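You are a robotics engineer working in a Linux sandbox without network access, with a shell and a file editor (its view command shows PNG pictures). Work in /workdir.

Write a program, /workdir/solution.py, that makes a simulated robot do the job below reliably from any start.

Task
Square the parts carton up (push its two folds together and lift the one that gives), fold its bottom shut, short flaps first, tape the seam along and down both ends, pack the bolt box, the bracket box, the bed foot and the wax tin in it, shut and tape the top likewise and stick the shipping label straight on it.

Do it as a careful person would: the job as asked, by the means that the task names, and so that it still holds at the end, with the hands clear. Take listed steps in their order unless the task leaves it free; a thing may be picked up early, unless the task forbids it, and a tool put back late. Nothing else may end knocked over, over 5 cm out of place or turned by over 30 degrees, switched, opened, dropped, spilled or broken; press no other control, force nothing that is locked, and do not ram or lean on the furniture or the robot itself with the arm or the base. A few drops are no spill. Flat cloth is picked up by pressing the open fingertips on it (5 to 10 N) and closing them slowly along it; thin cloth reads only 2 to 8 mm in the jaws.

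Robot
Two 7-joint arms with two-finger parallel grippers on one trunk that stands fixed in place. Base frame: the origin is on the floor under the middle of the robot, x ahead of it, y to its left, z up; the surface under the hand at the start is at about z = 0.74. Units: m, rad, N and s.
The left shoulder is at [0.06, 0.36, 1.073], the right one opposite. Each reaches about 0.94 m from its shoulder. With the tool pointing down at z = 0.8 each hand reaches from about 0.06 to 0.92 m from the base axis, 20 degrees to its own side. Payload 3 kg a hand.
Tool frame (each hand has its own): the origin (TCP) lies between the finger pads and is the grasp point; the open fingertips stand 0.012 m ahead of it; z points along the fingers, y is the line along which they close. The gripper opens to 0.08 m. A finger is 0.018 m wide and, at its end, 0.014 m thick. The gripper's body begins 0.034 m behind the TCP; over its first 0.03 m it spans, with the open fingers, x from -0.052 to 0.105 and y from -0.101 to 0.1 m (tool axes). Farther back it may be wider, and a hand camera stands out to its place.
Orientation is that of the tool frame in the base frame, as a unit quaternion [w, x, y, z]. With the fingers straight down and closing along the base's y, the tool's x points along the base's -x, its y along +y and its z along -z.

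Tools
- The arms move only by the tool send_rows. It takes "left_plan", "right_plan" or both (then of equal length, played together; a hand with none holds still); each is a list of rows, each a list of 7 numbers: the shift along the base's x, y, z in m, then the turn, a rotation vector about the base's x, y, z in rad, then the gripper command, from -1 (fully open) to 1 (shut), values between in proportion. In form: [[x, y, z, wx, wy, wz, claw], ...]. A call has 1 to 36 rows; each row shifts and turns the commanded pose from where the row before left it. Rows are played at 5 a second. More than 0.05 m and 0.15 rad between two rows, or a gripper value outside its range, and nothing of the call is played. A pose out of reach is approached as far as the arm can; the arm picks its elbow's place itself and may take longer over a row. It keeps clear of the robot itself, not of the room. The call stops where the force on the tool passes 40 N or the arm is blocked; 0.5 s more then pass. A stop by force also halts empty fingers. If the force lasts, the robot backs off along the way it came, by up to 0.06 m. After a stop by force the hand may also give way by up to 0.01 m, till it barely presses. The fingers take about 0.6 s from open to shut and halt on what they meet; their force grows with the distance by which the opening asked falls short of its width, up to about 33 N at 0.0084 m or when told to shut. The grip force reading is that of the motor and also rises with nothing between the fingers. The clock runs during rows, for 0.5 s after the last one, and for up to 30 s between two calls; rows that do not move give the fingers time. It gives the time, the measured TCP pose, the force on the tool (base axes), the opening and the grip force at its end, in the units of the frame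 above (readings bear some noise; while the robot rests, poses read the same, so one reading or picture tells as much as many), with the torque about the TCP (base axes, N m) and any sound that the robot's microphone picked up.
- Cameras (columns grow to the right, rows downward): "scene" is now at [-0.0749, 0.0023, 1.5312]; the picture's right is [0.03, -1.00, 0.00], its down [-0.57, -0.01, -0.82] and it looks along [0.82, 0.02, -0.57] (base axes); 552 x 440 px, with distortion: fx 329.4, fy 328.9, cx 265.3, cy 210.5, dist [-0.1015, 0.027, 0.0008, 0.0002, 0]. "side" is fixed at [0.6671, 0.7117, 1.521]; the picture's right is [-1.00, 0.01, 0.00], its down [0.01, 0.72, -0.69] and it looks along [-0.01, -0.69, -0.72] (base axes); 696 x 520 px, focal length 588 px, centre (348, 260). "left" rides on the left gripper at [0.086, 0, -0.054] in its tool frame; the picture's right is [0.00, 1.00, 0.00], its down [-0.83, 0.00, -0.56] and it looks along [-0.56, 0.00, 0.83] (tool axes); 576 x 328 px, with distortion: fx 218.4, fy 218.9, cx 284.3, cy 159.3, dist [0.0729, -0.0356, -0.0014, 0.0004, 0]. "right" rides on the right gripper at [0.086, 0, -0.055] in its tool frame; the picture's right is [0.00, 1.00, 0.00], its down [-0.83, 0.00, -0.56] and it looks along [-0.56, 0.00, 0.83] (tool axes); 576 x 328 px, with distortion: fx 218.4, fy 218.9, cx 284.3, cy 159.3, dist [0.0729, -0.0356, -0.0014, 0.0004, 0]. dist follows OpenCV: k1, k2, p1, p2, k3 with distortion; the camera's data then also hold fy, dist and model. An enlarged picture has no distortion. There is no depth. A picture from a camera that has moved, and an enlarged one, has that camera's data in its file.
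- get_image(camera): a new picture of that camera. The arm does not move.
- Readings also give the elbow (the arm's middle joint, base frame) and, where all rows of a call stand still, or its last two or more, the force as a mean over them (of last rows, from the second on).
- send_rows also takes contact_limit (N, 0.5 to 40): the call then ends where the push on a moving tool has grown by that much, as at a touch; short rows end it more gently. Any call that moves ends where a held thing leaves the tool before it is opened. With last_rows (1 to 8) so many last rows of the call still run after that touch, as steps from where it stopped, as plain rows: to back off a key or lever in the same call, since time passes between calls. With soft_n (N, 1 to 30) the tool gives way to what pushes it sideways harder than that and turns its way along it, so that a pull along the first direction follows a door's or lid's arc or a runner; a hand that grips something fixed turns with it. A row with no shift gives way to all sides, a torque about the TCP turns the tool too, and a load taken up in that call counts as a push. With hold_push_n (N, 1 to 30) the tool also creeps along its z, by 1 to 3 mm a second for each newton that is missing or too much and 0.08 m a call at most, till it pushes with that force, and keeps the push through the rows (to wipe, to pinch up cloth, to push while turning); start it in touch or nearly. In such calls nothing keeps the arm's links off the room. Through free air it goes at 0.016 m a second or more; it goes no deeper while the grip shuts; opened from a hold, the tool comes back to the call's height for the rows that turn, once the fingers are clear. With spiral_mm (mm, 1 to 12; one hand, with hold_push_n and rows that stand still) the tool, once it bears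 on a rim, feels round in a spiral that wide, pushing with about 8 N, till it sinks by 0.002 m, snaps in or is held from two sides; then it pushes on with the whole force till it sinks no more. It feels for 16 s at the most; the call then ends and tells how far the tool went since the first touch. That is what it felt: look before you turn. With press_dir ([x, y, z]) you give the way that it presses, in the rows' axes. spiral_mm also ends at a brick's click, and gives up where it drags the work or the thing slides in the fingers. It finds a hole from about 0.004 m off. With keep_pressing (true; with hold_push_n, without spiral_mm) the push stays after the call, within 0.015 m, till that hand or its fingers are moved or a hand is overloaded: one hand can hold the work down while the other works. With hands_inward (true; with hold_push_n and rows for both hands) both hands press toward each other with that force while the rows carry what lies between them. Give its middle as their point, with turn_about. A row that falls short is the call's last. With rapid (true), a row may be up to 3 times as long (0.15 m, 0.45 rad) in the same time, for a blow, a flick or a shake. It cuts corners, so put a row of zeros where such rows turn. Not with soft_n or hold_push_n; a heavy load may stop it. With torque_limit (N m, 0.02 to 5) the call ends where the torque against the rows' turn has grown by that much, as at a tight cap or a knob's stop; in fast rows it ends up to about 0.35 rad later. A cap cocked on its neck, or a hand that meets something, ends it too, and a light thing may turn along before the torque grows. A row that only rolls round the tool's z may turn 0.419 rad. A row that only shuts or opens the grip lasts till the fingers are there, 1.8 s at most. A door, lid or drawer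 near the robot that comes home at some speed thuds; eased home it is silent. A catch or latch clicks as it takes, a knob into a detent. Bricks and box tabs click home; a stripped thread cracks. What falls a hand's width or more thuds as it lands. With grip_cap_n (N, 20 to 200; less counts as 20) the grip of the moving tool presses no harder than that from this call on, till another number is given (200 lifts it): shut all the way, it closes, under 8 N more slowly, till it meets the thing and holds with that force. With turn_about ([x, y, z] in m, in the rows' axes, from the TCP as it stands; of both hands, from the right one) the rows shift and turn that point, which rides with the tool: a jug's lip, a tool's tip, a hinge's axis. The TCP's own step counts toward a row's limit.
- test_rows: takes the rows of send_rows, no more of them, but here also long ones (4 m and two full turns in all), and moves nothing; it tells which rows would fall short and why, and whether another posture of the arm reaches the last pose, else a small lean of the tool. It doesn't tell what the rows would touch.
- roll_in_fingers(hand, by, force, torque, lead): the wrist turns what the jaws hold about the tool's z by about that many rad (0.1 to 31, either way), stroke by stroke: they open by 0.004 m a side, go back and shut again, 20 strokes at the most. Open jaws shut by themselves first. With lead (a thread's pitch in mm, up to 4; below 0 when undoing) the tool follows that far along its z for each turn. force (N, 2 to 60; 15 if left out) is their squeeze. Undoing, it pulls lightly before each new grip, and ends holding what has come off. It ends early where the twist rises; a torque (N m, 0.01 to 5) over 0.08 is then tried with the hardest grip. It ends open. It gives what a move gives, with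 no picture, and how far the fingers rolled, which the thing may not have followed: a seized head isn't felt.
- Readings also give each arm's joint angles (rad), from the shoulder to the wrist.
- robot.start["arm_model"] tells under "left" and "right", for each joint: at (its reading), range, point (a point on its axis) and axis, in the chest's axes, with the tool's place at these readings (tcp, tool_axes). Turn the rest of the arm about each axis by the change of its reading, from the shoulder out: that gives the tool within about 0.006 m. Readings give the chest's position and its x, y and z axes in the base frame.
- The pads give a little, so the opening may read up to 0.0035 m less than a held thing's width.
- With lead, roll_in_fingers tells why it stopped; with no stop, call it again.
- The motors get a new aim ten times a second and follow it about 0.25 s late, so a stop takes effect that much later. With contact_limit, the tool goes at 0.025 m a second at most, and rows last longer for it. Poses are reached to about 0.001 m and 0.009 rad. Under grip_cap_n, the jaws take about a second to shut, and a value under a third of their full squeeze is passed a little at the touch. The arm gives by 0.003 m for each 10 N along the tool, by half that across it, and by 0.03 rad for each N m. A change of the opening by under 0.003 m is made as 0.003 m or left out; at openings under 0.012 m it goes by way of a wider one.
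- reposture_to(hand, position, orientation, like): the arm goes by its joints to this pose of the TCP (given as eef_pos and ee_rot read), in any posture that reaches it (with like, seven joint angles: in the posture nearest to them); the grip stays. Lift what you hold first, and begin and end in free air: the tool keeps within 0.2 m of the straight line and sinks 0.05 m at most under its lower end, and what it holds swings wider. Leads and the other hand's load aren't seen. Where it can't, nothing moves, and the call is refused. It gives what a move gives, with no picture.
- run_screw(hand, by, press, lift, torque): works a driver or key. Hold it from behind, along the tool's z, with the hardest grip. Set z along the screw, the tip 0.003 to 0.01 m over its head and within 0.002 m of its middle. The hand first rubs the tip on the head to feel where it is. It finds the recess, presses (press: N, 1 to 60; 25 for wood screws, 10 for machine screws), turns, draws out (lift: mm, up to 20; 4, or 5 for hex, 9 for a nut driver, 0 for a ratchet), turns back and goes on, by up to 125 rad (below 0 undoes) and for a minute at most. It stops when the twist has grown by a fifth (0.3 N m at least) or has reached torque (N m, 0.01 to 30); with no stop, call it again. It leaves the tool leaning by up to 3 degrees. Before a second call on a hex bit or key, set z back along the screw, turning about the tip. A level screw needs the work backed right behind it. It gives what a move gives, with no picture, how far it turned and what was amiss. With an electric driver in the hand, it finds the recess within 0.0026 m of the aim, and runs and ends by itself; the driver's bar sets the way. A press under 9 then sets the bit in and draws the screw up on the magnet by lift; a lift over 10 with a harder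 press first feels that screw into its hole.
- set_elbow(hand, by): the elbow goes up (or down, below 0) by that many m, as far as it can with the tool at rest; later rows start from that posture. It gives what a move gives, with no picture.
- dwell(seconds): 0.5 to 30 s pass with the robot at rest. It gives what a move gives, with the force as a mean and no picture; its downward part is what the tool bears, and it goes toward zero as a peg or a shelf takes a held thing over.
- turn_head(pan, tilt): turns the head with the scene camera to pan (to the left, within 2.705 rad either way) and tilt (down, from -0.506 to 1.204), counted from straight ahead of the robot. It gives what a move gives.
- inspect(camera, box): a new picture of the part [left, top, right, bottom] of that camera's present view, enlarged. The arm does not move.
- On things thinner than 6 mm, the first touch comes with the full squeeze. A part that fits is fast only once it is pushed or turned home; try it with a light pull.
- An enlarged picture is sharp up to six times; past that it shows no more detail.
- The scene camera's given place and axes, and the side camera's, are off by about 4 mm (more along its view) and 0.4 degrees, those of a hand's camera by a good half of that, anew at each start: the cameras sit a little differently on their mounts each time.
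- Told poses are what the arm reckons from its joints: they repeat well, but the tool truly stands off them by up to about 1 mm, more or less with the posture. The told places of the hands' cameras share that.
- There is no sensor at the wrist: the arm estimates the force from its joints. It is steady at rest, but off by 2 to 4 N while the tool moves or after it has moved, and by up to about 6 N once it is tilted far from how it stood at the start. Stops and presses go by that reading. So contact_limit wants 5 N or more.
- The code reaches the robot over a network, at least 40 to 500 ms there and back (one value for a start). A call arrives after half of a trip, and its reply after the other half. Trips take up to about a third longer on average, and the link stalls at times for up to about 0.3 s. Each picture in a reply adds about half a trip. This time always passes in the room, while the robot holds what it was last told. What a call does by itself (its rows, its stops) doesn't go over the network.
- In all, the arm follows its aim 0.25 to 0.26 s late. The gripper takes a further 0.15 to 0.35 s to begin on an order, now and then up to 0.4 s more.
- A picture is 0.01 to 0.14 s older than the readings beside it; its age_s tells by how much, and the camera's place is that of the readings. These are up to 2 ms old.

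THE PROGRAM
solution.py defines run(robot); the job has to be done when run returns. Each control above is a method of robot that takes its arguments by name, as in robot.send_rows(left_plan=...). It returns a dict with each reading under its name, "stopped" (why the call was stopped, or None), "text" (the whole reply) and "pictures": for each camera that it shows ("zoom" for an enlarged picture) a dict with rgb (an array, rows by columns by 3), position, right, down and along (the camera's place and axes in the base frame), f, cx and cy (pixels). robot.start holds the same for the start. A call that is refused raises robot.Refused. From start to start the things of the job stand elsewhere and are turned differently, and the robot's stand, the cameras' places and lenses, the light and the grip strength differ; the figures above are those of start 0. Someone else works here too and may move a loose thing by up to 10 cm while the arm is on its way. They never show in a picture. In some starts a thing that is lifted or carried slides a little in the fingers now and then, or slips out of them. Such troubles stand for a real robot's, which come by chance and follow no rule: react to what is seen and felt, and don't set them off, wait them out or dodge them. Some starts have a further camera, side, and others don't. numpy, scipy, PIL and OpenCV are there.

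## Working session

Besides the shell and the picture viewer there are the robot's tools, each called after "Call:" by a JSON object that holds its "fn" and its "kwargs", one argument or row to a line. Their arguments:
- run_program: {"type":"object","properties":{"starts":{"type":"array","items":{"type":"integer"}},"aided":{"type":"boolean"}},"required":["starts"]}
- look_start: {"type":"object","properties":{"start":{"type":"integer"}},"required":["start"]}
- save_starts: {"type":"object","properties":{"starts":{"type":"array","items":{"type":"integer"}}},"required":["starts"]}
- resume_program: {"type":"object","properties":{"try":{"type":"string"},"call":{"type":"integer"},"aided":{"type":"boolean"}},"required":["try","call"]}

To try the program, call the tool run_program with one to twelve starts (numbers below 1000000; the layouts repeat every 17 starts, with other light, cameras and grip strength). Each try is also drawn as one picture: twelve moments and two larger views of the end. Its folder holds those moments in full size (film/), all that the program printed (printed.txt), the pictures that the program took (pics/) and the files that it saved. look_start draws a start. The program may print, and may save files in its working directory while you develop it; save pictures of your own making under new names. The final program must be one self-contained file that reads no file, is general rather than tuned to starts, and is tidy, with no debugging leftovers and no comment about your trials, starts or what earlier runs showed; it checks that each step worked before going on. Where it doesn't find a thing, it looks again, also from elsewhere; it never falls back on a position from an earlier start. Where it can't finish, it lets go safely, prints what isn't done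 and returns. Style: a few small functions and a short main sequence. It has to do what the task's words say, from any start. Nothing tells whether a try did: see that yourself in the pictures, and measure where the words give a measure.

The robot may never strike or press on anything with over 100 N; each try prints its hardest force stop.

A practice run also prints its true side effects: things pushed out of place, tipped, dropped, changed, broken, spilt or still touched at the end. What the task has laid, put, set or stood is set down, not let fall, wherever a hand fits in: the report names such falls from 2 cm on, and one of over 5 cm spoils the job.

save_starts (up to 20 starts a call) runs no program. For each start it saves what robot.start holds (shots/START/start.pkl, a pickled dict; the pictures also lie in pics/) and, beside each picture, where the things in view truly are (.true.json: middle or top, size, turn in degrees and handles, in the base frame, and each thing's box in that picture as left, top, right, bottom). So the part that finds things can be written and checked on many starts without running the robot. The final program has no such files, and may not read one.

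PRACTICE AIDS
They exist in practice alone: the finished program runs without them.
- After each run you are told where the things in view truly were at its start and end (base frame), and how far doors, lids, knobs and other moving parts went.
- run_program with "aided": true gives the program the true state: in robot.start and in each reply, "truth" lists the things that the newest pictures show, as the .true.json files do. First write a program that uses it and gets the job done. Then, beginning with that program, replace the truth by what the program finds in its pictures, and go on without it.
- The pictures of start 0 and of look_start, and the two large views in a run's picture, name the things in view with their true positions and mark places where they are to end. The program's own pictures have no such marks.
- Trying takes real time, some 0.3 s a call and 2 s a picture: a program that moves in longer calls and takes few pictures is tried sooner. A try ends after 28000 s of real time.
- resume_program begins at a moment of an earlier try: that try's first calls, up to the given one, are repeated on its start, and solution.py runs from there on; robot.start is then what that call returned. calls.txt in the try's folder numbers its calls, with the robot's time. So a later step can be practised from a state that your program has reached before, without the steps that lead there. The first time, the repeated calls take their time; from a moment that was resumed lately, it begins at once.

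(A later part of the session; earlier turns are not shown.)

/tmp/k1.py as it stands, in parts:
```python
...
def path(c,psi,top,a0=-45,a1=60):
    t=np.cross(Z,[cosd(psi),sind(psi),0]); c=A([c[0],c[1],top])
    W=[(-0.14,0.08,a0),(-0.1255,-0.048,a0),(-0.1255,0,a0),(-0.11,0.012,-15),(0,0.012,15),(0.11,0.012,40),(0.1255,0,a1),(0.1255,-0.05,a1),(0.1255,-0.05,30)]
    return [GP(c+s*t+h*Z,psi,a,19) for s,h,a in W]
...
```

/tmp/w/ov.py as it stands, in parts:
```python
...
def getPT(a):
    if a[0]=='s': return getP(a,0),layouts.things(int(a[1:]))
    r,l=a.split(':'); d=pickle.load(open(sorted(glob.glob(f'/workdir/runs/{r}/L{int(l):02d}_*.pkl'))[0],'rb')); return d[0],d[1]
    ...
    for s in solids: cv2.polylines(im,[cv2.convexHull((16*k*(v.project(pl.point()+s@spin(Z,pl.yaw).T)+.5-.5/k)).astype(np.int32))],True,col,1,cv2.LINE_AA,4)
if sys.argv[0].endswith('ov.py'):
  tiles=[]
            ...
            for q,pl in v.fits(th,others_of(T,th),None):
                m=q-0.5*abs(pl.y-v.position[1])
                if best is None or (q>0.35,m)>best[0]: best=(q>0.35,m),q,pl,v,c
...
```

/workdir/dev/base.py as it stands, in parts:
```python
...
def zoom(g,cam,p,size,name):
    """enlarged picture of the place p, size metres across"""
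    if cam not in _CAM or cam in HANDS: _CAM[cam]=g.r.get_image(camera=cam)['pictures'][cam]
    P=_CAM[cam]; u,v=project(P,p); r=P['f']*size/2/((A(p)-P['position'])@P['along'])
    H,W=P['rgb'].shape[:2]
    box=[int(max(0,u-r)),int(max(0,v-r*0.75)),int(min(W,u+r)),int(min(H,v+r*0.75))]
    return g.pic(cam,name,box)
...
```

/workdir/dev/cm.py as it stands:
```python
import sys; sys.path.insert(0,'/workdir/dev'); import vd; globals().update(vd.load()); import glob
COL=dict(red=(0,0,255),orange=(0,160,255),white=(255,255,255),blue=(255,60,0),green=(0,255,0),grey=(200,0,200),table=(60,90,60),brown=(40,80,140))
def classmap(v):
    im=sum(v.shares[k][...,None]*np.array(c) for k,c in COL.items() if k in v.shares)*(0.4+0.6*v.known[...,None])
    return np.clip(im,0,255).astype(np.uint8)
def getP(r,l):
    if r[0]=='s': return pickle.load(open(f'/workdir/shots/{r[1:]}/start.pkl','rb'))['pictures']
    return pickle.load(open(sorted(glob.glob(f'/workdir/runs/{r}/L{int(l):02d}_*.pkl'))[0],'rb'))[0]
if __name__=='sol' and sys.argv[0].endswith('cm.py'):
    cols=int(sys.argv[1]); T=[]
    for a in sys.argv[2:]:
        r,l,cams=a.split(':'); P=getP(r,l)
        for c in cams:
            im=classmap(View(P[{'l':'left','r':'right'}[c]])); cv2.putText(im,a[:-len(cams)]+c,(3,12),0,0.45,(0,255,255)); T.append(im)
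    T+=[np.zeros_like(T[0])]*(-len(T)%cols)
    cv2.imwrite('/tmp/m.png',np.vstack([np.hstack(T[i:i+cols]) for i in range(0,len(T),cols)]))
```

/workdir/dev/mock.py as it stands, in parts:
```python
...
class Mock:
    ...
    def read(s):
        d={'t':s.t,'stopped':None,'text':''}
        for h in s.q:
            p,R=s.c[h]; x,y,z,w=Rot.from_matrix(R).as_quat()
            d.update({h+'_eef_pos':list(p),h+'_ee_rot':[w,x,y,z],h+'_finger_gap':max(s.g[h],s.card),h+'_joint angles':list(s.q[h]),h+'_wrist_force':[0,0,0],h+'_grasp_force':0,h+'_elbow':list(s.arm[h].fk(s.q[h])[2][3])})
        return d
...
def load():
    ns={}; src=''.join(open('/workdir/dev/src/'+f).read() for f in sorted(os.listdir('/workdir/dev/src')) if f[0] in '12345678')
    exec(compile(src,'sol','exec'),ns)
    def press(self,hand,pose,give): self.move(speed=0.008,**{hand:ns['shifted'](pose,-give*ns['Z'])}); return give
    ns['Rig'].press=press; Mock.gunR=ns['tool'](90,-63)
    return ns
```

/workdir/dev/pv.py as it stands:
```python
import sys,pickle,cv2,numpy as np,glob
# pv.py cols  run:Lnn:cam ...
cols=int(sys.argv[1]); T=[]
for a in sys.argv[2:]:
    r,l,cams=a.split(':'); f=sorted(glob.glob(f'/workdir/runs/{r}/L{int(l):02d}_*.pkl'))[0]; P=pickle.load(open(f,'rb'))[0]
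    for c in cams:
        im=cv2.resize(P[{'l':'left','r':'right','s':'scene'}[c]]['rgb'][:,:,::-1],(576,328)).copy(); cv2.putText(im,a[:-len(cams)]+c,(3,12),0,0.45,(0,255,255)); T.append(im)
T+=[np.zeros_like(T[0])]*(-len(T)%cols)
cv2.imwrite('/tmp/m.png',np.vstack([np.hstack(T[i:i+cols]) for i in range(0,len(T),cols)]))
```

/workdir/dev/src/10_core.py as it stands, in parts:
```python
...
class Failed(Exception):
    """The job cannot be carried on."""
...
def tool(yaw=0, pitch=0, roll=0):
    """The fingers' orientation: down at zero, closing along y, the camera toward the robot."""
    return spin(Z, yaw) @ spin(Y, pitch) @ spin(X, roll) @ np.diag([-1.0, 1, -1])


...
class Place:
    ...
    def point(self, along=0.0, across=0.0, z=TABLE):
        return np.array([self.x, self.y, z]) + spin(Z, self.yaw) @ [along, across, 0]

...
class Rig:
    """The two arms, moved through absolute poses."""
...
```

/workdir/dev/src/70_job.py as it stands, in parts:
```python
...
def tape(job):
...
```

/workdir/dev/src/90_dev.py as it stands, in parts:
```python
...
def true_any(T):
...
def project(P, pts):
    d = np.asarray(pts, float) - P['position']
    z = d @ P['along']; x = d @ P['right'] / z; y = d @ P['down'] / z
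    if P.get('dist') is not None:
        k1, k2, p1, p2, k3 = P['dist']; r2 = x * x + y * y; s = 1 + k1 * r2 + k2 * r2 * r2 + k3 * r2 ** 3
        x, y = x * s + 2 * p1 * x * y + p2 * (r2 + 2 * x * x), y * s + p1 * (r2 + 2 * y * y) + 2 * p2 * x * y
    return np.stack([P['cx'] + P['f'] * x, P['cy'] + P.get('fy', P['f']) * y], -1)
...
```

```bash
cd /workdir/dev; ./lg 2 | awk '/== /{n++} n==1' | cut -c1-150
```

```text
== 049_start17
 2.6 #3 L01 lay_out 
 saw x0.676 y-0.007 ya94 op0
 6.5 #6 L02 lay_out* x0.676 y-0.011 ya94 op2
 15.9 #12 L03 lay_out 
 saw x0.616 y-0.042 ya90 op0
 saw x0.616 y-0.042 ya90 op0
 grasp bolt box l y-32>-77 d-29>-29 roll15 r19 to [0.7 0.46 0.775]
 21.3 #14 L04 gather* 
 near bolt box moved -2,-1,0 e0.8,-2.7,0.5
 41.7 #25 L05 gather | bolt box 0.704,0.460,0.756 y101 t0
 saw x0.616 y-0.041 ya90 op0
 grasp bracket box r y12>57 d-30>-30 roll0 r18 to [0.66 -0.5 0.774]
 46.9 #27 L06 gather* 
 near bracket box moved -2,2,-1 e-1.7,2.3,0.0
 67.8 #38 L07 gather | bracket box 0.663,-0.497,0.757 y53 t0
 saw x0.615 y-0.041 ya90 op0
 saw x0.615 y-0.041 ya90 op0
 85.1 #44 L08 square 
 saw x0.617 y-0.038 ya90 op2
111.2 #56 L09 square x0.614 y0.039 ya90 op86
 saw op88 e-2,2,0.8
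 saw op88 e-2,2,0.8
 saw op88 e-2,2,0.8
130.5 #66 L10 stand x0.659 y0.041 ya-45 DN lo0 sh0 sk-5
 saw DN lo2 sh2 e-2,4,-1.1
 saw DN lo2 sh2 e-2,4,-1.1
145.5 #73 L11 shut x0.657 y0.045 ya-46 DN lo-1 sh103 sk-3
 saw DN lo0 sh99 e-2,2,-1.2
164.4 #80 L12 shut x0.659 y0.047 ya-47 DN lo47 sh93 sk-3
 saw DN lo50 sh80 e-3,4,-0.2
! saw DN lo90 sh95 e-2,6,0.1
 tape_along -0.03 -0.31 -0.01
! saw DN lo50 sh79 e-6,6,0.5
172.2 #83 L13 tape* x0.659 y0.047 ya-47 DN lo47 sh93 sk-3
 near red tape gun moved 3,-2,1 e2.5,-0.3,0.5
182.3 #88 L14 tape* x0.659 y0.047 ya-47 DN lo47 sh93 sk-3 | red tape gun 0.768,-0.246,1.034 y-40 t86
 gun in hand [30.6 -17.6 12.7] tilt 86 gap 21.8
246.1 #120 L15 tape* x0.669 y0.044 ya-44 DN lo53 sh93 sk-2
 gun in hand [31.8 -17.2 12.8] tilt 85 gap 21.8
269.2 #129 L16 tape x0.669 y0.044 ya-44 DN lo53 sh93 sk-2
 saw DN lo90 sh95 e-4,5,-1.4
 tape_along -0.04 -0.34 -0.02
 saw DN lo56 sh81 e-2,5,-0.2
276.2 #132 L17 tape* x0.669 y0.044 ya-44 DN lo53 sh93 sk-2 | red tape gun 0.766,-0.322,0.769 y11 t0
 near red tape gun moved 1,-3,0 e2.8,0.7,-0.5
286.0 #137 L18 tape* x0.669 y0.044 ya-44 DN lo53 sh93 sk-2 | red tape gun 0.770,-0.246,1.033 y-39 t86
 gun in hand [30.7 -17.9 13.8] tilt 86 gap 21.8
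349.3 #168 L19 tape* x0.672 y0.048 ya-44 DN lo90 sh93 sk-2
 gun in hand [31.3 -17.3 13.6] tilt 86 gap 21.8
373.9 #177 L20 tape x0.672 y0.048 ya-44 DN lo90 sh93 sk-2
 saw DN lo90 sh95 e-2,4,-1.0
 tape_along 0.48 0.56 0.57
377.6 #180 L21 tape* x0.672 y0.048 ya-44 DN lo90 sh93 sk-2
 tape_down_ends 0.43 0.43 0.42 0.39 0.76 0.07 0.02 -0.02
381.3 #183 L22 tape x0.672 y0.048 ya-44 DN lo90 sh93 sk-2
387.8 #186 L23 tape* x0.672 y0.048 ya-44 DN lo90 sh93 sk-2 | red tape gun 0.768,-0.324,0.769 y11 t0
 near red tape gun moved 1,-3,0 e2.3,-0.3,-0.5
398.1 #191 L24 tape* x0.672 y0.048 ya-44 DN lo90 sh93 sk-2 | red tape gun 0.769,-0.248,1.033 y-39 t86
 gun in hand [31.3 -17.1 13.3] tilt 86 gap 21.8
460.9 #222 L25 tape* x0.676 y0.052 ya-44 DN lo90 sh94 sk-2
 gun in hand [31.7 -17.1 13.3] tilt 86 gap 21.8
484.3 #231 L26 tape x0.676 y0.052 ya-44 DN lo90 sh94 sk-2
 saw DN lo90 sh95 e-3,4,-1.0
 tape_along 0.49 0.55 0.56
488.1 #234 L27 tape* x0.676 y0.052 ya-44 DN lo90 sh94 sk-2
 tape_down_ends 0.40 0.42 0.42 0.39 0.77 0.79 0.79 0.48
491.7 #237 L28 turn x0.676 y0.052 ya-44 DN lo90 sh94 sk-2
 saw DN lo90 sh95 e-3,5,-1.8
 tape_along 0.50 0.56 0.58
520.8 #247 L29 turn x0.659 y0.039 ya0 UP lo0 sh0 sk-2
 saw DN lo90 sh95 e-4,4,0.0
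 tape_along 0.03 0.02 0.01
 saw UP lo3 sh2 e-2,3,0.4
536.1 #256 L30 spread x0.662 y0.040 ya-45 UP lo1 sh0 sk-2
 saw UP lo4 sh2 e-2,2,0.0
555.8 #263 L31 spread x0.662 y0.040 ya-45 UP lo-63 sh0 sk-2
 saw UP lo-65 sh2 e0,4,0.8
569.0 #270 L32 spread x0.659 y0.043 ya-45 UP lo-63 sh-41 sk-2
 saw UP lo-65 sh-38 e0,4,0.0
 saw UP lo-65 sh-38 e0,4,0.0
 grasp bolt box l y-79>-135 d25>25 roll0 r15 to [0.681 0.07 0.778]
574.6 #272 L33 packbol* 
 near bolt box moved -5,2,2 e-1.0,-0.7,1.0
595.7 #282 L34 packbol x0.662 y0.047 ya-46 UP lo-63 sh-41 sk-2 | bolt box 0.684,0.070,0.760 y44 t0
 changed [0.54 0.77]
 saw UP lo-65 sh-38 e0,4,-0.1
 saw UP lo-65 sh-38 e0,4,-0.1
 grasp bracket box r y53>43 d-5>-5 roll0 r44 to [0.687 0.074 0.812]
600.8 #284 L35 packbra* x0.662 y0.047 ya-46 UP lo-63 sh-41 sk-2 | red tape gun 0.769,-0.327,0.769 y11 t0
 near bracket box moved -2,2,0 e-3.0,1.0,0.2
618.7 #294 L36 packbra x0.662 y0.047 ya-46 UP lo-63 sh-41 sk-2 | bracket box 0.688,0.074,0.793 y43 t0
 changed [0.42 0.42]
 saw UP lo-65 sh-36 e-0,6,0.2
 saw UP lo-65 sh-36 e-0,6,0.2
 grasp bed foot l y-180>44 d25>25 roll0 r12 to [0.63 0.021 0.789]
626.0 #296 L37 packbed* 
 near bed foot moved -1,4,0 e1.5,0.8,0.0
647.6 #306 L38 packbed x0.665 y0.048 ya-46 UP lo-63 sh-41 sk-2 | bed foot 0.635,0.026,0.762 y26 t0
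 changed [0.37 0.24]
 saw UP lo-65 sh-36 e-1,5,1.0
 saw UP lo-65 sh-36 e-1,5,1.0
 grasp wax tin r y75>45 d15>15 roll0 r35 to [0.633 0.021 0.806]
652.9 #308 L39 packwax* x0.665 y0.048 ya-46 UP lo-63 sh-41 sk-2
 near wax tin moved 0,1,0 e-2.0,1.5,-0.0
671.1 #318 L40 packwax x0.665 y0.048 ya-46 UP lo-63 sh-41 sk-2 | wax tin 0.631,0.019,0.792 y160 t0
 changed [0.51 0.46]
 saw UP lo-65 sh-42 e1,2,1.0
 saw UP lo-65 sh-42 e1,2,1.0
688.2 #325 L41 shut x0.665 y0.048 ya-45 UP lo-63 sh92 sk-2
 saw UP lo-65 sh90 e1,4,0.0
709.0 #332 L42 shut x0.667 y0.050 ya-45 UP lo37 sh92 sk-2
 saw UP lo40 sh91 e-1,2,0.0
 saw UP lo90 sh95 e2,5,0.0
 tape_along -0.08 -0.06 -0.02
 saw UP lo40 sh89 e-1,2,0.0
716.6 #335 L43 tape* x0.667 y0.050 ya-45 UP lo37 sh92 sk-2
 near red tape gun moved 2,-2,0 e2.8,0.7,-0.5
726.3 #340 L44 tape* x0.667 y0.050 ya-45 UP lo37 sh92 sk-2 | red tape gun 0.768,-0.247,1.033 y-39 t86
 gun in hand [31.5 -17.7 12.3] tilt 86 gap 21.8
791.7 #372 L45 tape* x0.668 y0.052 ya-46 UP lo90 sh92 sk-2
 gun in hand [30.7 -17.6 12.3] tilt 86 gap 21.8
816.2 #381 L46 tape x0.668 y0.052 ya-46 UP lo90 sh92 sk-2
 saw UP lo90 sh95 e-0,3,1.0
 tape_along 0.39 0.53 0.54
820.0 #384 L47 tape* x0.668 y0.052 ya-46 UP lo90 sh92 sk-2 | red tape gun 0.772,-0.327,0.769 y11 t0
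 tape_down_ends 0.42 0.40 0.39 0.45 0.66 0.05 -0.01 0.20
823.7 #387 L48 tape x0.668 y0.052 ya-46 UP lo90 sh92 sk-2
830.1 #390 L49 tape* x0.668 y0.052 ya-46 UP lo90 sh92 sk-2
 near red tape gun moved 2,-2,1 e1.8,-0.0,0.2
840.0 #395 L50 tape* x0.668 y0.052 ya-46 UP lo90 sh92 sk-2 | red tape gun 0.769,-0.247,1.032 y-40 t86
 gun in hand [31.3 -17.5 13.2] tilt 86 gap 21.8
905.6 #427 L51 tape* x0.670 y0.054 ya-46 UP lo90 sh92 sk-2
 gun in hand [31.6 -17.5 12.1] tilt 86 gap 21.8
930.6 #436 L52 tape x0.670 y0.054 ya-46 UP lo90 sh92 sk-2
 saw UP lo90 sh95 e-2,2,0.2
 tape_along 0.41 0.53 0.54
934.6 #439 L53 tape* x0.670 y0.054 ya-46 UP lo90 sh92 sk-2 | red tape gun 0.772,-0.329,0.769 y11 t0
 tape_down_ends 0.42 0.39 0.38 0.43 0.73 0.07 0.01 0.19
938.5 #442 L54 tape x0.670 y0.054 ya-46 UP lo90 sh92 sk-2
944.8 #445 L55 tape* x0.670 y0.054 ya-46 UP lo90 sh92 sk-2
 near red tape gun moved 2,-3,-1 e2.5,0.5,0.2
954.8 #450 L56 tape* x0.670 y0.054 ya-46 UP lo90 sh92 sk-2 | red tape gun 0.769,-0.247,1.034 y-38 t87
 gun in hand [29.8 -17.8 12.7] tilt 87 gap 21.8
! STOP lay_tape 817 call 476 stopped in row 11 (right hand): the force on the tool passed its limit at 40 N (the readings are from after the stop); th
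! SNAG Snag stopped in row 11 (right hand): the force on the tool passed its limit at 40 N (the readings are from after the stop); the commanded pose 
1052.8 #492 L57 tape x0.671 y0.054 ya-46 UP lo90 sh92 sk-2
 saw UP lo90 sh95 e-0,0,0.2
 tape_along 0.42 0.56 0.55
1056.9 #495 L58 tape* x0.671 y0.054 ya-46 UP lo90 sh92 sk-2 | red tape gun 0.774,-0.330,0.769 y11 t0
 tape_down_ends 0.42 0.39 0.39 0.44 0.66 0.51 0.48 0.14
1060.5 #498 L59 label x0.671 y0.054 ya-46 UP lo90 sh92 sk-2
 saw UP lo90 sh95 e0,0,-0.5
 near label on the carton None 
1065.9 #501 L60 label* x0.671 y0.054 ya-46 UP lo90 sh92 sk-2
 near shipping label moved -8,5,3 e-4.2,3.3,2.8
1073.2 #505 L61 label* x0.671 y0.054 ya-46 UP lo90 sh92 sk-2 | shipping label 0.776,0.316,0.896 y-73 t47
1120.3 #538 L62 label x0.669 y0.056 ya-47 UP lo90 sh92 sk-2 | shipping label 0.645,0.023,0.845 y-137 t0
 saw UP lo90 sh95 e-2,1,0.1
 near label on the carton moved 2,-6,-1 e-4.2,0.8,89.4
DONE t=1120
```

```bash
cd /workdir/dev; python3 pv.py 3 049_start17:16:l 049_start17:21:lr 049_start17:27:l 049_start17:47:lr 049_start17:14:r 049_start17:15:r 049_start17:61:l; sed 's/  */ /g' /workdir/runs/049_start17/log.txt | awk '/L14/,/L15/' | grep '^\.' ; echo; sed 's/  */ /g' /workdir/runs/049_start17/log.txt | awk '/L18/,/L19/' | grep '^\.'; ./lg 1 '^\.|^ ?[0-9]|grasp|saw' | cut -c1-150
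```

```text
.188.3 #91 lay_tape l F1,2,12 e0,-0,4 g79.7
.189.3 #92 lay_tape/pr l F-2,4,20 e1,-0,7 g78.7
.190.1 #93 lay_tape/pr l F-2,4,27 e0,-0,11 g78.7
.192.4 #94 lay_tape r F-1,-1,-8 e-1,2,1 g21.8
.194.8 #96 lay_tape r F1,-1,-6 e-2,2,1 g21.8
.197.6 #97 lay_tape r F6,-6,-10 e2,-6,1 g22.1 r0.04
.200.0 #98 lay_tape r F0,-1,-7 e-1,1,0 g21.8
.203.6 #100 lay_tape r F1,0,-8 e-2,1,1 g21.8
.207.2 #102 lay_tape r F-1,-1,-7 e-1,1,1 g21.8
.209.4 #104 lay_tape/pr r F2,1,-2 e-1,1,3 g21.8
.210.2 #105 lay_tape/pr r F3,0,4 e-2,0,5 g21.8
.212.2 #106 lay_tape r F2,-1,5 e-2,-0,5 g21.8
.220.0 #109 lay_tape/pr l F-1,7,21 e-0,0,8 g50.2
.220.8 #110 lay_tape/pr l F-2,8,29 e0,1,11 g50.2
.223.9 #111 lay_tape r F2,1,3 e-1,-1,3 g21.8
.234.9 #113 lay_tape r F1,-1,-5 e-1,1,0 g21.8
.237.9 #114 lay_tape r F-8,13,-3 e-8,6,3 g21.8
.239.4 #115 lay_tape r F2,0,-5 e-1,1,0 g21.8
.242.7 #117 lay_tape r F0,2,-6 e-1,0,1 g21.8
.246.1 #119 lay_tape r F1,2,-6 e-0,1,0 g21.8

.291.8 #140 lay_tape l F0,4,10 e0,-1,3 g79.7
.292.7 #141 lay_tape/pr l F0,3,18 e0,-1,7 g78.7
.293.5 #142 lay_tape/pr l F-4,6,25 e1,-1,11 g79.0
.295.7 #143 lay_tape r F0,1,-8 e-0,0,1 g21.8
.297.0 #144 lay_tape r F0,0,-8 e0,1,1 g21.8
.299.8 #145 lay_tape r F6,-7,-9 e2,-5,1 g22.1
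.302.2 #146 lay_tape r F2,0,-8 e-0,1,1 g21.8
.305.6 #148 lay_tape r F1,1,-6 e-0,-0,1 g21.8
.309.3 #150 lay_tape r F1,-2,-9 e-0,0,-0 g21.8
.311.4 #152 lay_tape/pr r F4,1,-1 e-1,0,3 g21.8
.312.2 #153 lay_tape/pr r F3,0,3 e-1,-0,5 g21.8
.314.2 #154 lay_tape r F3,-1,3 e-0,-1,5 g21.8
.319.5 #155 lay_tape l F2,6,-2 e0,-0,1 g49.9
.322.0 #157 lay_tape/pr l F0,6,20 e1,-0,8 g49.9
.322.7 #158 lay_tape/pr l F-2,6,25 e1,-0,11 g49.9
.337.6 #161 lay_tape r F0,-1,-7 e-1,-1,1 g21.8
.340.4 #162 lay_tape r F-8,7,1 e-6,3,5 g21.8
.341.8 #163 lay_tape r F3,-1,-8 e1,-1,1 g21.8
.343.3 #164 lay_tape l F-2,5,-2 e0,-1,-0 g49.9
.345.3 #165 lay_tape r F0,0,-9 e1,-1,1 g21.8
.349.3 #167 lay_tape r F2,0,-7 e0,-0,1 g21.8
10:40:28
== 049_start20
 near bed foot moved 2,6,0 e-1.0,2.8,0.0
 tape_along -0.07 -0.36 -0.01
 near red tape gun moved -12,2,1 e-2.2,-0.3,-0.2
 gun in hand [36.2 -17.1 14.8] tilt 86 gap 21.9
 gun in hand [35.1 -16.9 14.9] tilt 87 gap 21.9
 tape_along 0.45 0.47 0.58
 tape_down_ends 0.52 0.51 0.52 0.20 0.61 0.80 0.75 0.78
 tape_along 0.45 0.47 0.62
 tape_along 0.06 0.06 -0.01
 near bolt box moved 1,8,1 e1.0,2.0,0.8
 changed [0.53 0.75]
 near bracket box moved -2,4,-1 e5.5,0.8,-0.2
 changed [0.5 0.45]
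 near bed foot moved 1,-1,0 e-0.5,-5.2,0.0
 changed [0.37 0.31]
 near wax tin moved -3,7,0 e3.5,2.8,0.0
 changed [0.51 0.45]
 tape_along -0.07 0.01 -0.03
 near red tape gun moved -11,1,0 e-2.0,0.5,-0.2
 gun in hand [36.2 -17.2 15.1] tilt 86 gap 21.9
 gun in hand [33.9 -16.7 12.7] tilt 84 gap 21.9
 tape_along 0.43 0.51 0.56
 tape_down_ends 0.01 0.00 0.20 0.51 -0.11 0.80 0.06 -0.03
 near red tape gun moved -10,1,0 e-1.2,-0.3,-0.2
 gun in hand [35.1 -17.1 13.4] tilt 86 gap 21.9
 gun in hand [34.6 -17.2 13.2] tilt 86 gap 21.9
 tape_along 0.42 0.47 0.56
 tape_down_ends 0.47 0.46 0.48 0.50 -0.17 0.73 0.00 0.01
 near label on the carton None 
 near shipping label moved -2,10,0 e-3.2,4.5,0.0
 near label on the carton moved 7,-12,1 e3.3,-2.7,89.8
DONE t=764
```

View /tmp/m.png

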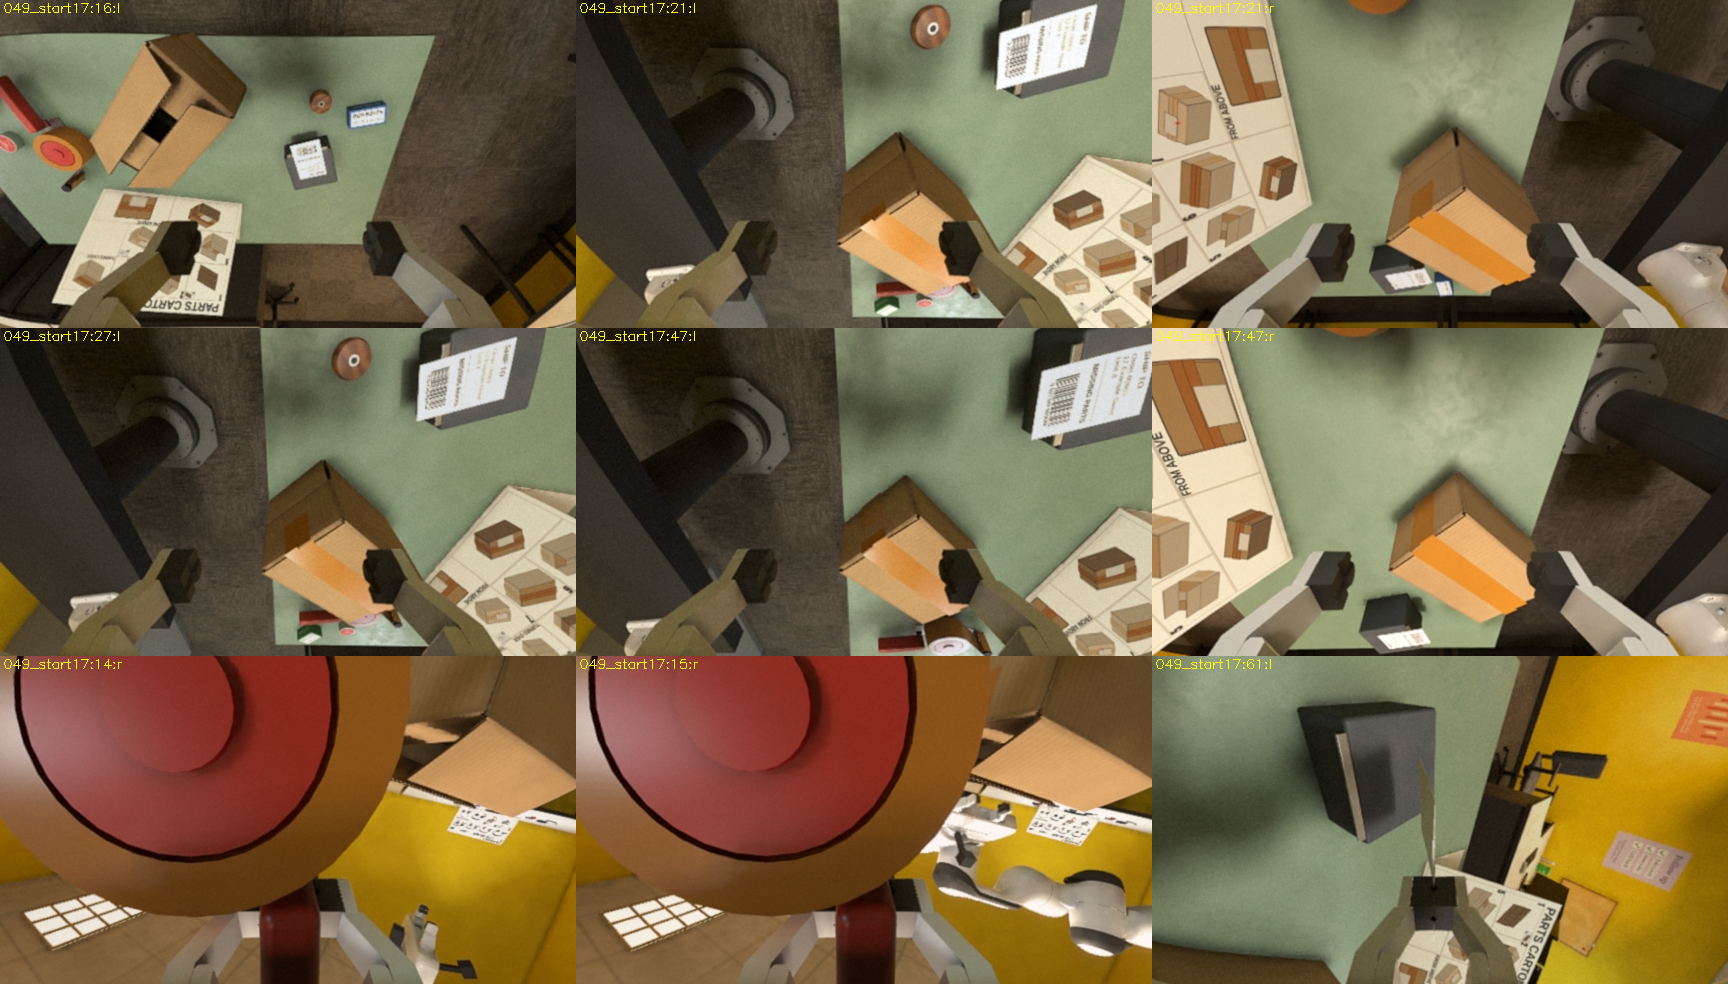

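```bash
cd /workdir/runs/049_start17; ls . film | grep -v pkl | tr '\n' ' '; sed -n '96,99p;113,116p' calls.txt | cut -c1-250; cat > /tmp/w/zoom.py <<'EOF'
import sys; sys.path.insert(0,'/workdir/dev'); exec(open('/tmp/w/ov.py').read().split("if sys.argv[0].endswith('ov.py')")[0])
# zoom.py cols size run:L:cam[:along,across,dz]
tiles=[]; cols=int(sys.argv[1]); half=float(sys.argv[2])
for a in sys.argv[3:]:
    r,l,c,*o=a.split(':'); P,T=getPT(r+':'+l); p=P[{'l':'left','r':'right'}[c]]; ct=true_any(T); al,ac,dz=map(float,o[0].split(',')) if o else (0,0,-0.03)
    pt=ct.point(al,ac,ct.rim+dz); u,w=project(p,pt); k=half*p['f']/((pt-p['position'])@p['along'])
    im=cv2.resize(cv2.getRectSubPix(p['rgb'][:,:,::-1].copy(),(int(2*k),int(2*k)),(float(u),float(w))),(280,280),interpolation=cv2.INTER_CUBIC)[::-1,::-1].copy()
    cv2.putText(im,a[4:].replace('start','')[:12],(3,12),0,0.45,(0,255,255)); tiles.append(im)
tiles+=[np.zeros_like(tiles[0])]*(-len(tiles)%cols)
cv2.imwrite('/tmp/m.png',np.vstack([np.hstack(tiles[i:i+cols]) for i in range(0,len(tiles),cols)]))
EOF
cd /tmp/w; ls /workdir/runs/049_start20/*tape.pkl | xargs -n1 basename | tr '\n' ' '; N=-0.113,0,-0.03; F=0.113,0,-0.03; python3 zoom.py 6 0.1 049_start17:16:r:$F 049_start17:21:l:$N 049_start17:21:r:$F 049_start17:47:l:$N 049_start17:53:l:$N 049_start17:58:l:$N; grep -B1 down_ends /workdir/runs/049_start20/log.txt | grep L | cut -c1-60
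```

```text
.: calls.txt film film.png log.txt pics printed.txt solution.py  film: 00_0s.png 01_47s.png 02_91s.png 03_130s.png 04_198s.png 05_276s.png 06_343s.png 07_481s.png 08_662s.png 09_820s.png 10_960s.png 11_1120s.png 96 194.8 s send_rows
97 197.6 s send_rows
98 200.0 s send_rows
99 201.2 s set_elbow
113 234.9 s send_rows
114 237.9 s send_rows
115 239.4 s send_rows
116 240.8 s send_rows
L11_tape.pkl L12_tape.pkl L13_tape.pkl L14_tape.pkl L15_tape.pkl L31_tape.pkl L32_tape.pkl L33_tape.pkl L34_tape.pkl L35_tape.pkl L36_tape.pkl L37_tape.pkl L38_tape.pkl L39_tape.pkl L40_tape.pkl L41_tape.pkl 253.6 #118 L15 tape* x0.665 y0.050 ya-49 DN lo90 sh94 sk-2 |
583.6 #267 L35 tape* x0.671 y0.039 ya-42 UP lo90 sh94 sk-3 |
697.1 #321 L41 tape* x0.676 y0.041 ya-42 UP lo90 sh94 sk-3 |
```

View /tmp/m.png

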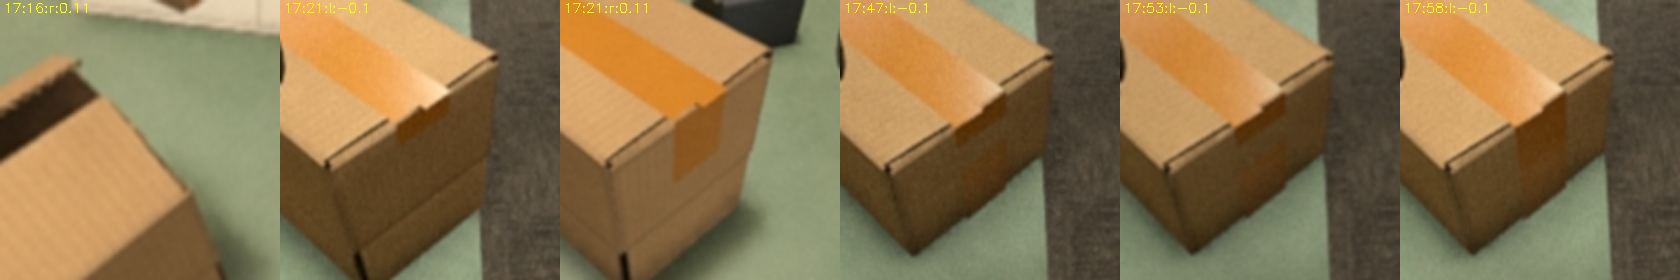

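```bash
cd /workdir/dev; cat > t6.py <<'EOF'
FIRST = 5; LAST = 6
SHOT = [0]
def snap(rig, pt, half=0.14, cams=('side',)):
    for cam in cams:
        P = SNAPCAM.setdefault(cam, None) or rig.robot.get_image(camera=cam)['pictures'][cam]; SNAPCAM[cam] = P
        u, w = project(P, pt); k = half * P['f'] / ((pt - P['position']) @ P['along'])
        r = rig.robot.inspect(camera=cam, box=[int(u - k), int(w - k), int(u + k), int(w + k)])
        SHOT[0] += 1; cv2.imwrite('S%02d.png' % SHOT[0], r['pictures']['zoom']['rgb'][:, :, ::-1])
SNAPCAM = {}
_m2 = Rig.move
def _snapping(self, *a, **k):
    _m2(self, *a, **k); f = sys._getframe(1)
    if f.f_code.co_name == 'lay_tape' and 'right' in k:
        c = f.f_locals['carton']; N[0] += 1
        if N[0] in (3, 6, 7, 8, 9, 10, 11, 12): snap(self, c.point(z=c.rim), 0.17)
N = [0]
Rig.move = _snapping
_l2 = lay_tape
def lay_tape(rig, carton):
    _l2(rig, carton); raise Failed('one pass')
EOF
./mk t6.py; python3 -c "
import pickle;print(pickle.load(open('/workdir/shots/0/start.pkl','rb'))['pictures'].keys())"; ls /workdir/runs/049_start17/pics | head -5; sed -n 76,84p /workdir/runs/049_start17/calls.txt
```

```text
dict_keys(['scene', 'right', 'left', 'side'])
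000_left.json
000_left.png
000_right.json
000_right.png
000_scene.json
76 157.8 s dwell
77 159.4 s send_rows
78 164.4 s send_rows
79 164.4 s get_image
80 164.5 s get_image
81 171.0 s reposture_to
82 172.2 s send_rows
83 172.3 s get_image
84 174.1 s send_rows
```

```bash
cd /workdir/dev; ls /workdir/runs/049_start17/pics/000* /workdir/runs/049_start20/pics/000*png; sed -i "s/cams=('side',)/cams=('scene',)/" t6.py; ./mk t6.py
```

```text
/workdir/runs/049_start17/pics/000_left.json
/workdir/runs/049_start17/pics/000_left.png
/workdir/runs/049_start17/pics/000_right.json
/workdir/runs/049_start17/pics/000_right.png
/workdir/runs/049_start17/pics/000_scene.json
/workdir/runs/049_start17/pics/000_scene.png
/workdir/runs/049_start17/pics/000_side.json
/workdir/runs/049_start17/pics/000_side.png
/workdir/runs/049_start20/pics/000_left.png
/workdir/runs/049_start20/pics/000_right.png
/workdir/runs/049_start20/pics/000_scene.png
/workdir/runs/049_start20/pics/000_side.png
```

Call:
{"fn": "resume_program", "kwargs": {
  "try": "049_start17",
  "call": 78,
  "aided": true
}}

```text
start 17: the program ran to its end; ended at 260 s after 56 calls; force stops 0; side effects: none; picture: runs/050_start17/film.png
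truly, at the start (base frame, m): parts carton middle [0.671, 0.064, 0.742], turned -86.0 degrees; bolt box middle [0.893, 0.164, 0.756], turned 136.0 degrees; parts carton inside top [0.627, 0.061, 0.818], turned -86.0 degrees; bracket box middle [0.895, -0.18, 0.757], turned -3.0 degrees; bed foot middle [0.67, 0.346, 0.758], turned 161.0 degrees; wax tin middle [0.79, -0.465, 0.752], turned -170.0 degrees; shipping label middle [0.8, 0.323, 0.815], turned -74.0 degrees; label feeder middle [0.83, 0.331, 0.777], turned -74.0 degrees; parts carton left bottom flap middle [0.584, 0.094, 0.748], turned to 0.0 degrees (shut 90.0, open 0.0); parts carton left wall middle [0.669, 0.1, 0.748], turned to 2.0 degrees (shut 90.0, open 0.0); parts carton right bottom flap middle [0.599, -0.126, 0.744], turned to -0.0 degrees (shut 90.0, open 0.0); parts carton back bottom flap middle [0.593, -0.091, 0.751], turned to 0.0 degrees (shut 90.0, open 0.0); parts carton left top flap middle [0.754, 0.105, 0.748], turned to 0.0 degrees (shut 90.0, open 0.0); parts carton front bottom flap middle [0.583, 0.059, 0.742], turned to 0.0 degrees (shut 90.0, open 0.0); parts carton front top flap middle [0.76, 0.07, 0.742], turned to 0.0 degrees (shut 90.0, open 0.0); parts carton right wall middle [0.684, -0.12, 0.744], turned to 2.0 degrees (shut 90.0, open 0.0)
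truly, at the end (base frame, m): parts carton middle [0.62, -0.01, 0.866], turned -42.0 degrees; bolt box middle [0.704, 0.46, 0.756], turned 101.0 degrees; parts carton inside top [0.671, 0.047, 0.911], turned -42.0 degrees; bracket box middle [0.663, -0.497, 0.757], turned 53.0 degrees; bed foot middle [0.67, 0.346, 0.758], turned 161.0 degrees; wax tin middle [0.79, -0.465, 0.752], turned -170.0 degrees; shipping label middle [0.8, 0.323, 0.815], turned -74.0 degrees; parts carton back bottom flap middle [0.706, 0.078, 0.94], turned to 53.4 degrees (shut 90.0, open 0.0); parts carton left bottom flap middle [0.617, 0.093, 0.913], turned to 91.0 degrees (shut 90.0, open 0.0); parts carton back wall middle [0.726, 0.101, 0.866], turned to 92.3 degrees (shut 90.0, open 0.0); parts carton left wall middle [0.59, 0.12, 0.866], turned to 87.7 degrees (shut 90.0, open 0.0); parts carton front bottom flap middle [0.64, 0.013, 0.94], turned to 53.2 degrees (shut 90.0, open 0.0); parts carton right bottom flap middle [0.729, -0.003, 0.91], turned to 95.6 degrees (shut 90.0, open 0.0); red tape gun middle [0.764, -0.323, 0.769], turned 10.0 degrees; parts carton back top flap middle [0.726, 0.1, 0.778], turned to 1.4 degrees (shut 90.0, open 0.0); parts carton left top flap middle [0.59, 0.12, 0.782], turned to 0.0 degrees (shut 90.0, open 0.0)
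truly, parts that move: parts carton left bottom flap turns from 90 (shut) to 0 (open) degrees: 0 at the start, 0 to 159.9 on the way, 91 at the end; parts carton left wall turns from 90 (shut) to 0 (open) degrees: 2 at the start, 2 to 135.1 on the way, 87.7 at the end; parts carton right bottom flap turns from 90 (shut) to 0 (open) degrees: -0 at the start, -0 to 169.1 on the way, 95.6 at the end; parts carton back bottom flap turns from 90 (shut) to 0 (open) degrees: 0 at the start, -2.4 to 90.5 on the way, 53.4 at the end; parts carton left top flap turns from 90 (shut) to 0 (open) degrees: 0 at the start, 0 to 0 on the way, 0 at the end; parts carton front bottom flap turns from 90 (shut) to 0 (open) degrees: 0 at the start, -1.5 to 90.4 on the way, 53.2 at the end; parts carton front top flap turns from 90 (shut) to 0 (open) degrees: 0 at the start, 0 to 1.4 on the way, 1.2 at the end; parts carton right wall turns from 90 (shut) to 0 (open) degrees: 2 at the start, 2 to 135.1 on the way, 87.4 at the end
```

```bash
cat > /tmp/w/sm.py <<'EOF'
import sys,glob,cv2,numpy as np
d=sorted(glob.glob('/workdir/runs/*/'))[-1] if len(sys.argv)<4 else '/workdir/runs/'+sys.argv[3]; cols=int(sys.argv[1]); S=int(sys.argv[2]); T=[]
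for f in sorted(glob.glob(d+'/S*.png')):
    im=cv2.resize(cv2.imread(f),(S,S),interpolation=cv2.INTER_AREA); cv2.putText(im,f[-7:-4],(3,12),0,0.45,(0,255,255)); T.append(im)
T+=[np.zeros_like(T[0])]*(-len(T)%cols)
cv2.imwrite('/tmp/m.png',np.vstack([np.hstack(T[i:i+cols]) for i in range(0,len(T),cols)]))
EOF
python3 /tmp/w/sm.py 4 400; /workdir/dev/lg 1 'xxx' | cut -c1-100 | grep -E 'lay_tape|saw|near'
```

```text
! saw DN lo90 sh95 e-4,7,0.5
! saw DN lo50 sh81 e-4,5,0.1
 near red tape gun moved 3,-2,0 e2.5,-0.3,-0.2
```

View /tmp/m.png

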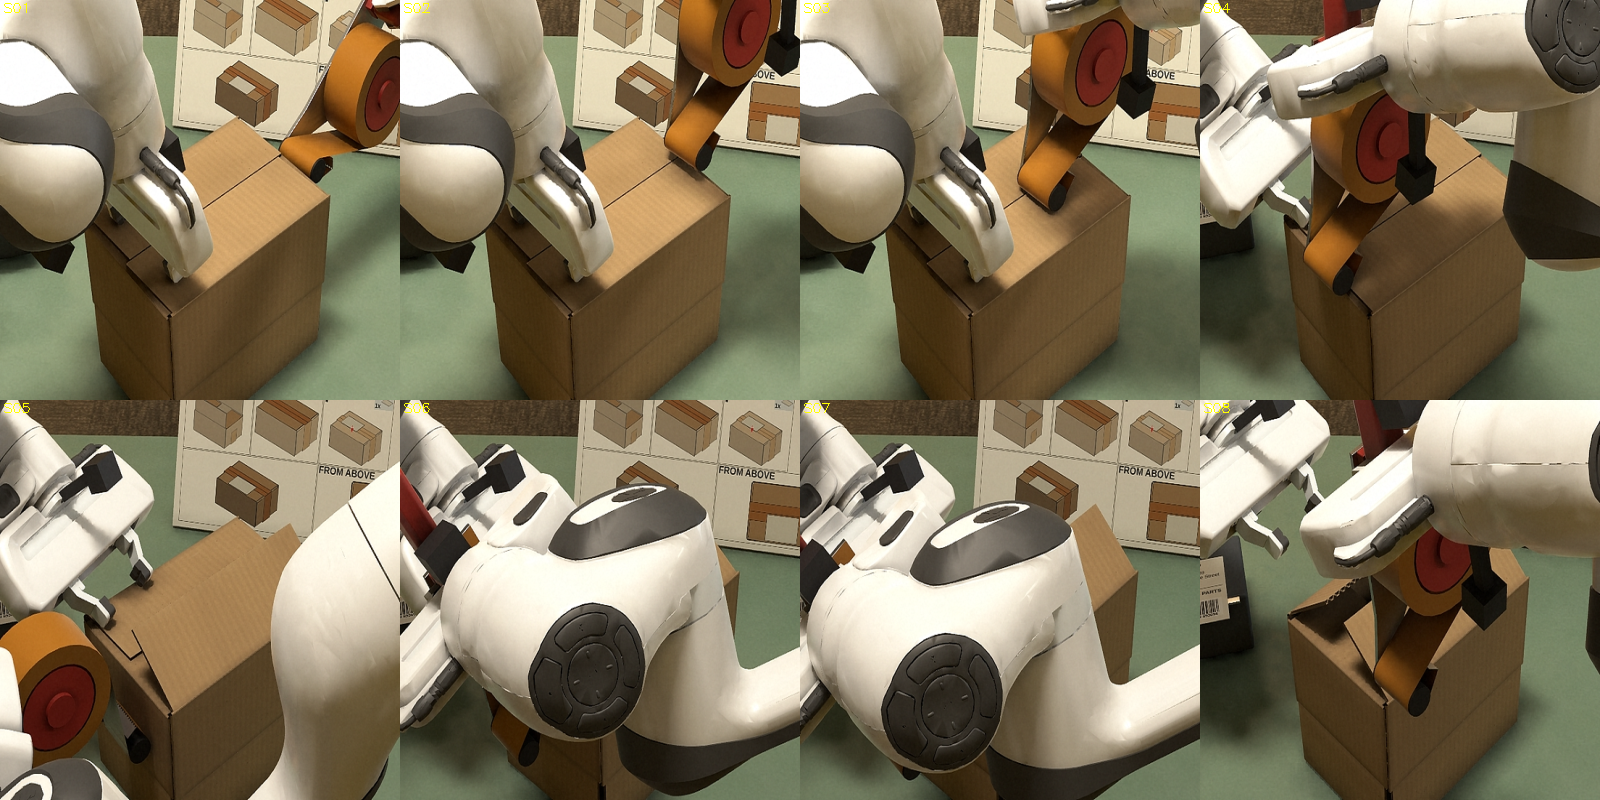

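```bash
cd /tmp/w; cat > g1.py <<'EOF'
import sys; sys.path.insert(0,'/workdir/dev'); import vd,glob; globals().update(vd.load())
np.set_printoptions(precision=1,suppress=True,linewidth=200)
first=True
for f in sorted(glob.glob('/workdir/runs/0*/L*tape.pkl')):
    d=pickle.load(open(f,'rb')); P,T,H=d[:3]; x=T.get('red tape gun')
    if not x or x['centre'][2]<0.9: continue
    if first: print(x); first=False
    p,R,g=H['right']; fr=R@tool(90,-63).T
    print(f[14:-4],'tilt',x['tilt'],'yaw',x['yaw'],{k:(1e3*fr.T@(np.array(v)-p)) for k,v in x.items() if k in('centre','top')},[1e3*fr.T@(np.array(h if not isinstance(h,dict) else h.get('centre',h.get('at')))-p) for h in x.get('handles',[])])
EOF
python3 g1.py
```

```text
{'name': 'red tape gun', 'centre': [0.682, 0.043, 0.931], 'size': [0.307, 0.125, 0.058], 'yaw': 127.0, 'tilt': 90, 'foot_top_z': [0.775, 1.088], 'handles': [[0.712, 0.003, 1.013]]}
047_start14/L43_tape tilt 90 yaw 127.0 {'centre': array([-272.3,  197.2,   16. ])} [array([-232.2,  137.3,   79.5])]
049_start17/L14_tape tilt 86 yaw -40.0 {'centre': array([ 17.6,  -2.6, -33. ])} [array([-0.1,  3.3, 59.9])]
049_start17/L15_tape tilt 85 yaw -43.0 {'centre': array([ 17.2,  -3. , -34.2])} [array([ 0.6,  4. , 58.4])]
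049_start17/L18_tape tilt 86 yaw -39.0 {'centre': array([ 17.9,  -1.7, -33.6])} [array([ 0.6,  3.7, 60.1])]
049_start17/L19_tape tilt 86 yaw -40.0 {'centre': array([ 17.3,  -2.1, -34.1])} [array([ 0.6,  3. , 59.3])]
049_start17/L24_tape tilt 86 yaw -39.0 {'centre': array([ 17.1,  -2.3, -33.9])} [array([ 0.4,  3.9, 59.5])]
049_start17/L25_tape tilt 86 yaw -40.0 {'centre': array([ 17.1,  -2.6, -34.3])} [array([ 0.7,  4.3, 59. ])]
049_start17/L44_tape tilt 86 yaw -39.0 {'centre': array([ 17.7,  -3.4, -33.6])} [array([ 0.1,  2.8, 59.3])]
049_start17/L45_tape tilt 86 yaw -41.0 {'centre': array([ 17.6,  -3. , -32.9])} [array([ 0.9,  3.4, 59.8])]
049_start17/L50_tape tilt 86 yaw -40.0 {'centre': array([ 17.5,  -2.5, -33.9])} [array([ 0.2,  4.5, 58.6])]
049_start17/L51_tape tilt 86 yaw -42.0 {'centre': array([ 17.5,  -3.6, -33.6])} [array([ 0.2,  4.1, 59.1])]
049_start17/L56_tape tilt 87 yaw -38.0 {'centre': array([ 17.8,  -2.2, -32.3])} [array([-0.5,  4.3, 60.4])]
049_start20/L12_tape tilt 86 yaw -38.0 {'centre': array([ 17.1,  -3.3, -39. ])} [array([-0.1,  3.2, 54.9])]
049_start20/L13_tape tilt 87 yaw -38.0 {'centre': array([ 16.9,  -2.7, -38.1])} [array([-0.1,  3.3, 55.5])]
049_start20/L32_tape tilt 86 yaw -40.0 {'centre': array([ 17.2,  -3. , -39.1])} [array([-0.7,  4.1, 54.9])]
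049_start20/L33_tape tilt 84 yaw -48.0 {'centre': array([ 16.7,  -4.1, -35.9])} [array([-0. ,  5.9, 56.5])]
049_start20/L38_tape tilt 86 yaw -39.0 {'centre': array([ 17.1,  -4. , -37.4])} [array([-0.8,  2.9, 55.4])]
049_start20/L39_tape tilt 86 yaw -40.0 {'centre': array([ 17.2,  -4. , -36.8])} [array([-0.2,  2.6, 55.7])]
050_start17/L03_tape tilt 86 yaw -39.0 {'centre': array([ 17.3,  -2.8, -33.4])} [array([-0.3,  3. , 59.5])]
050_start17/L04_tape tilt 86 yaw -41.0 {'centre': array([ 18.1,  -3. , -34.3])} [array([ 0.6,  3.3, 59.2])]
```

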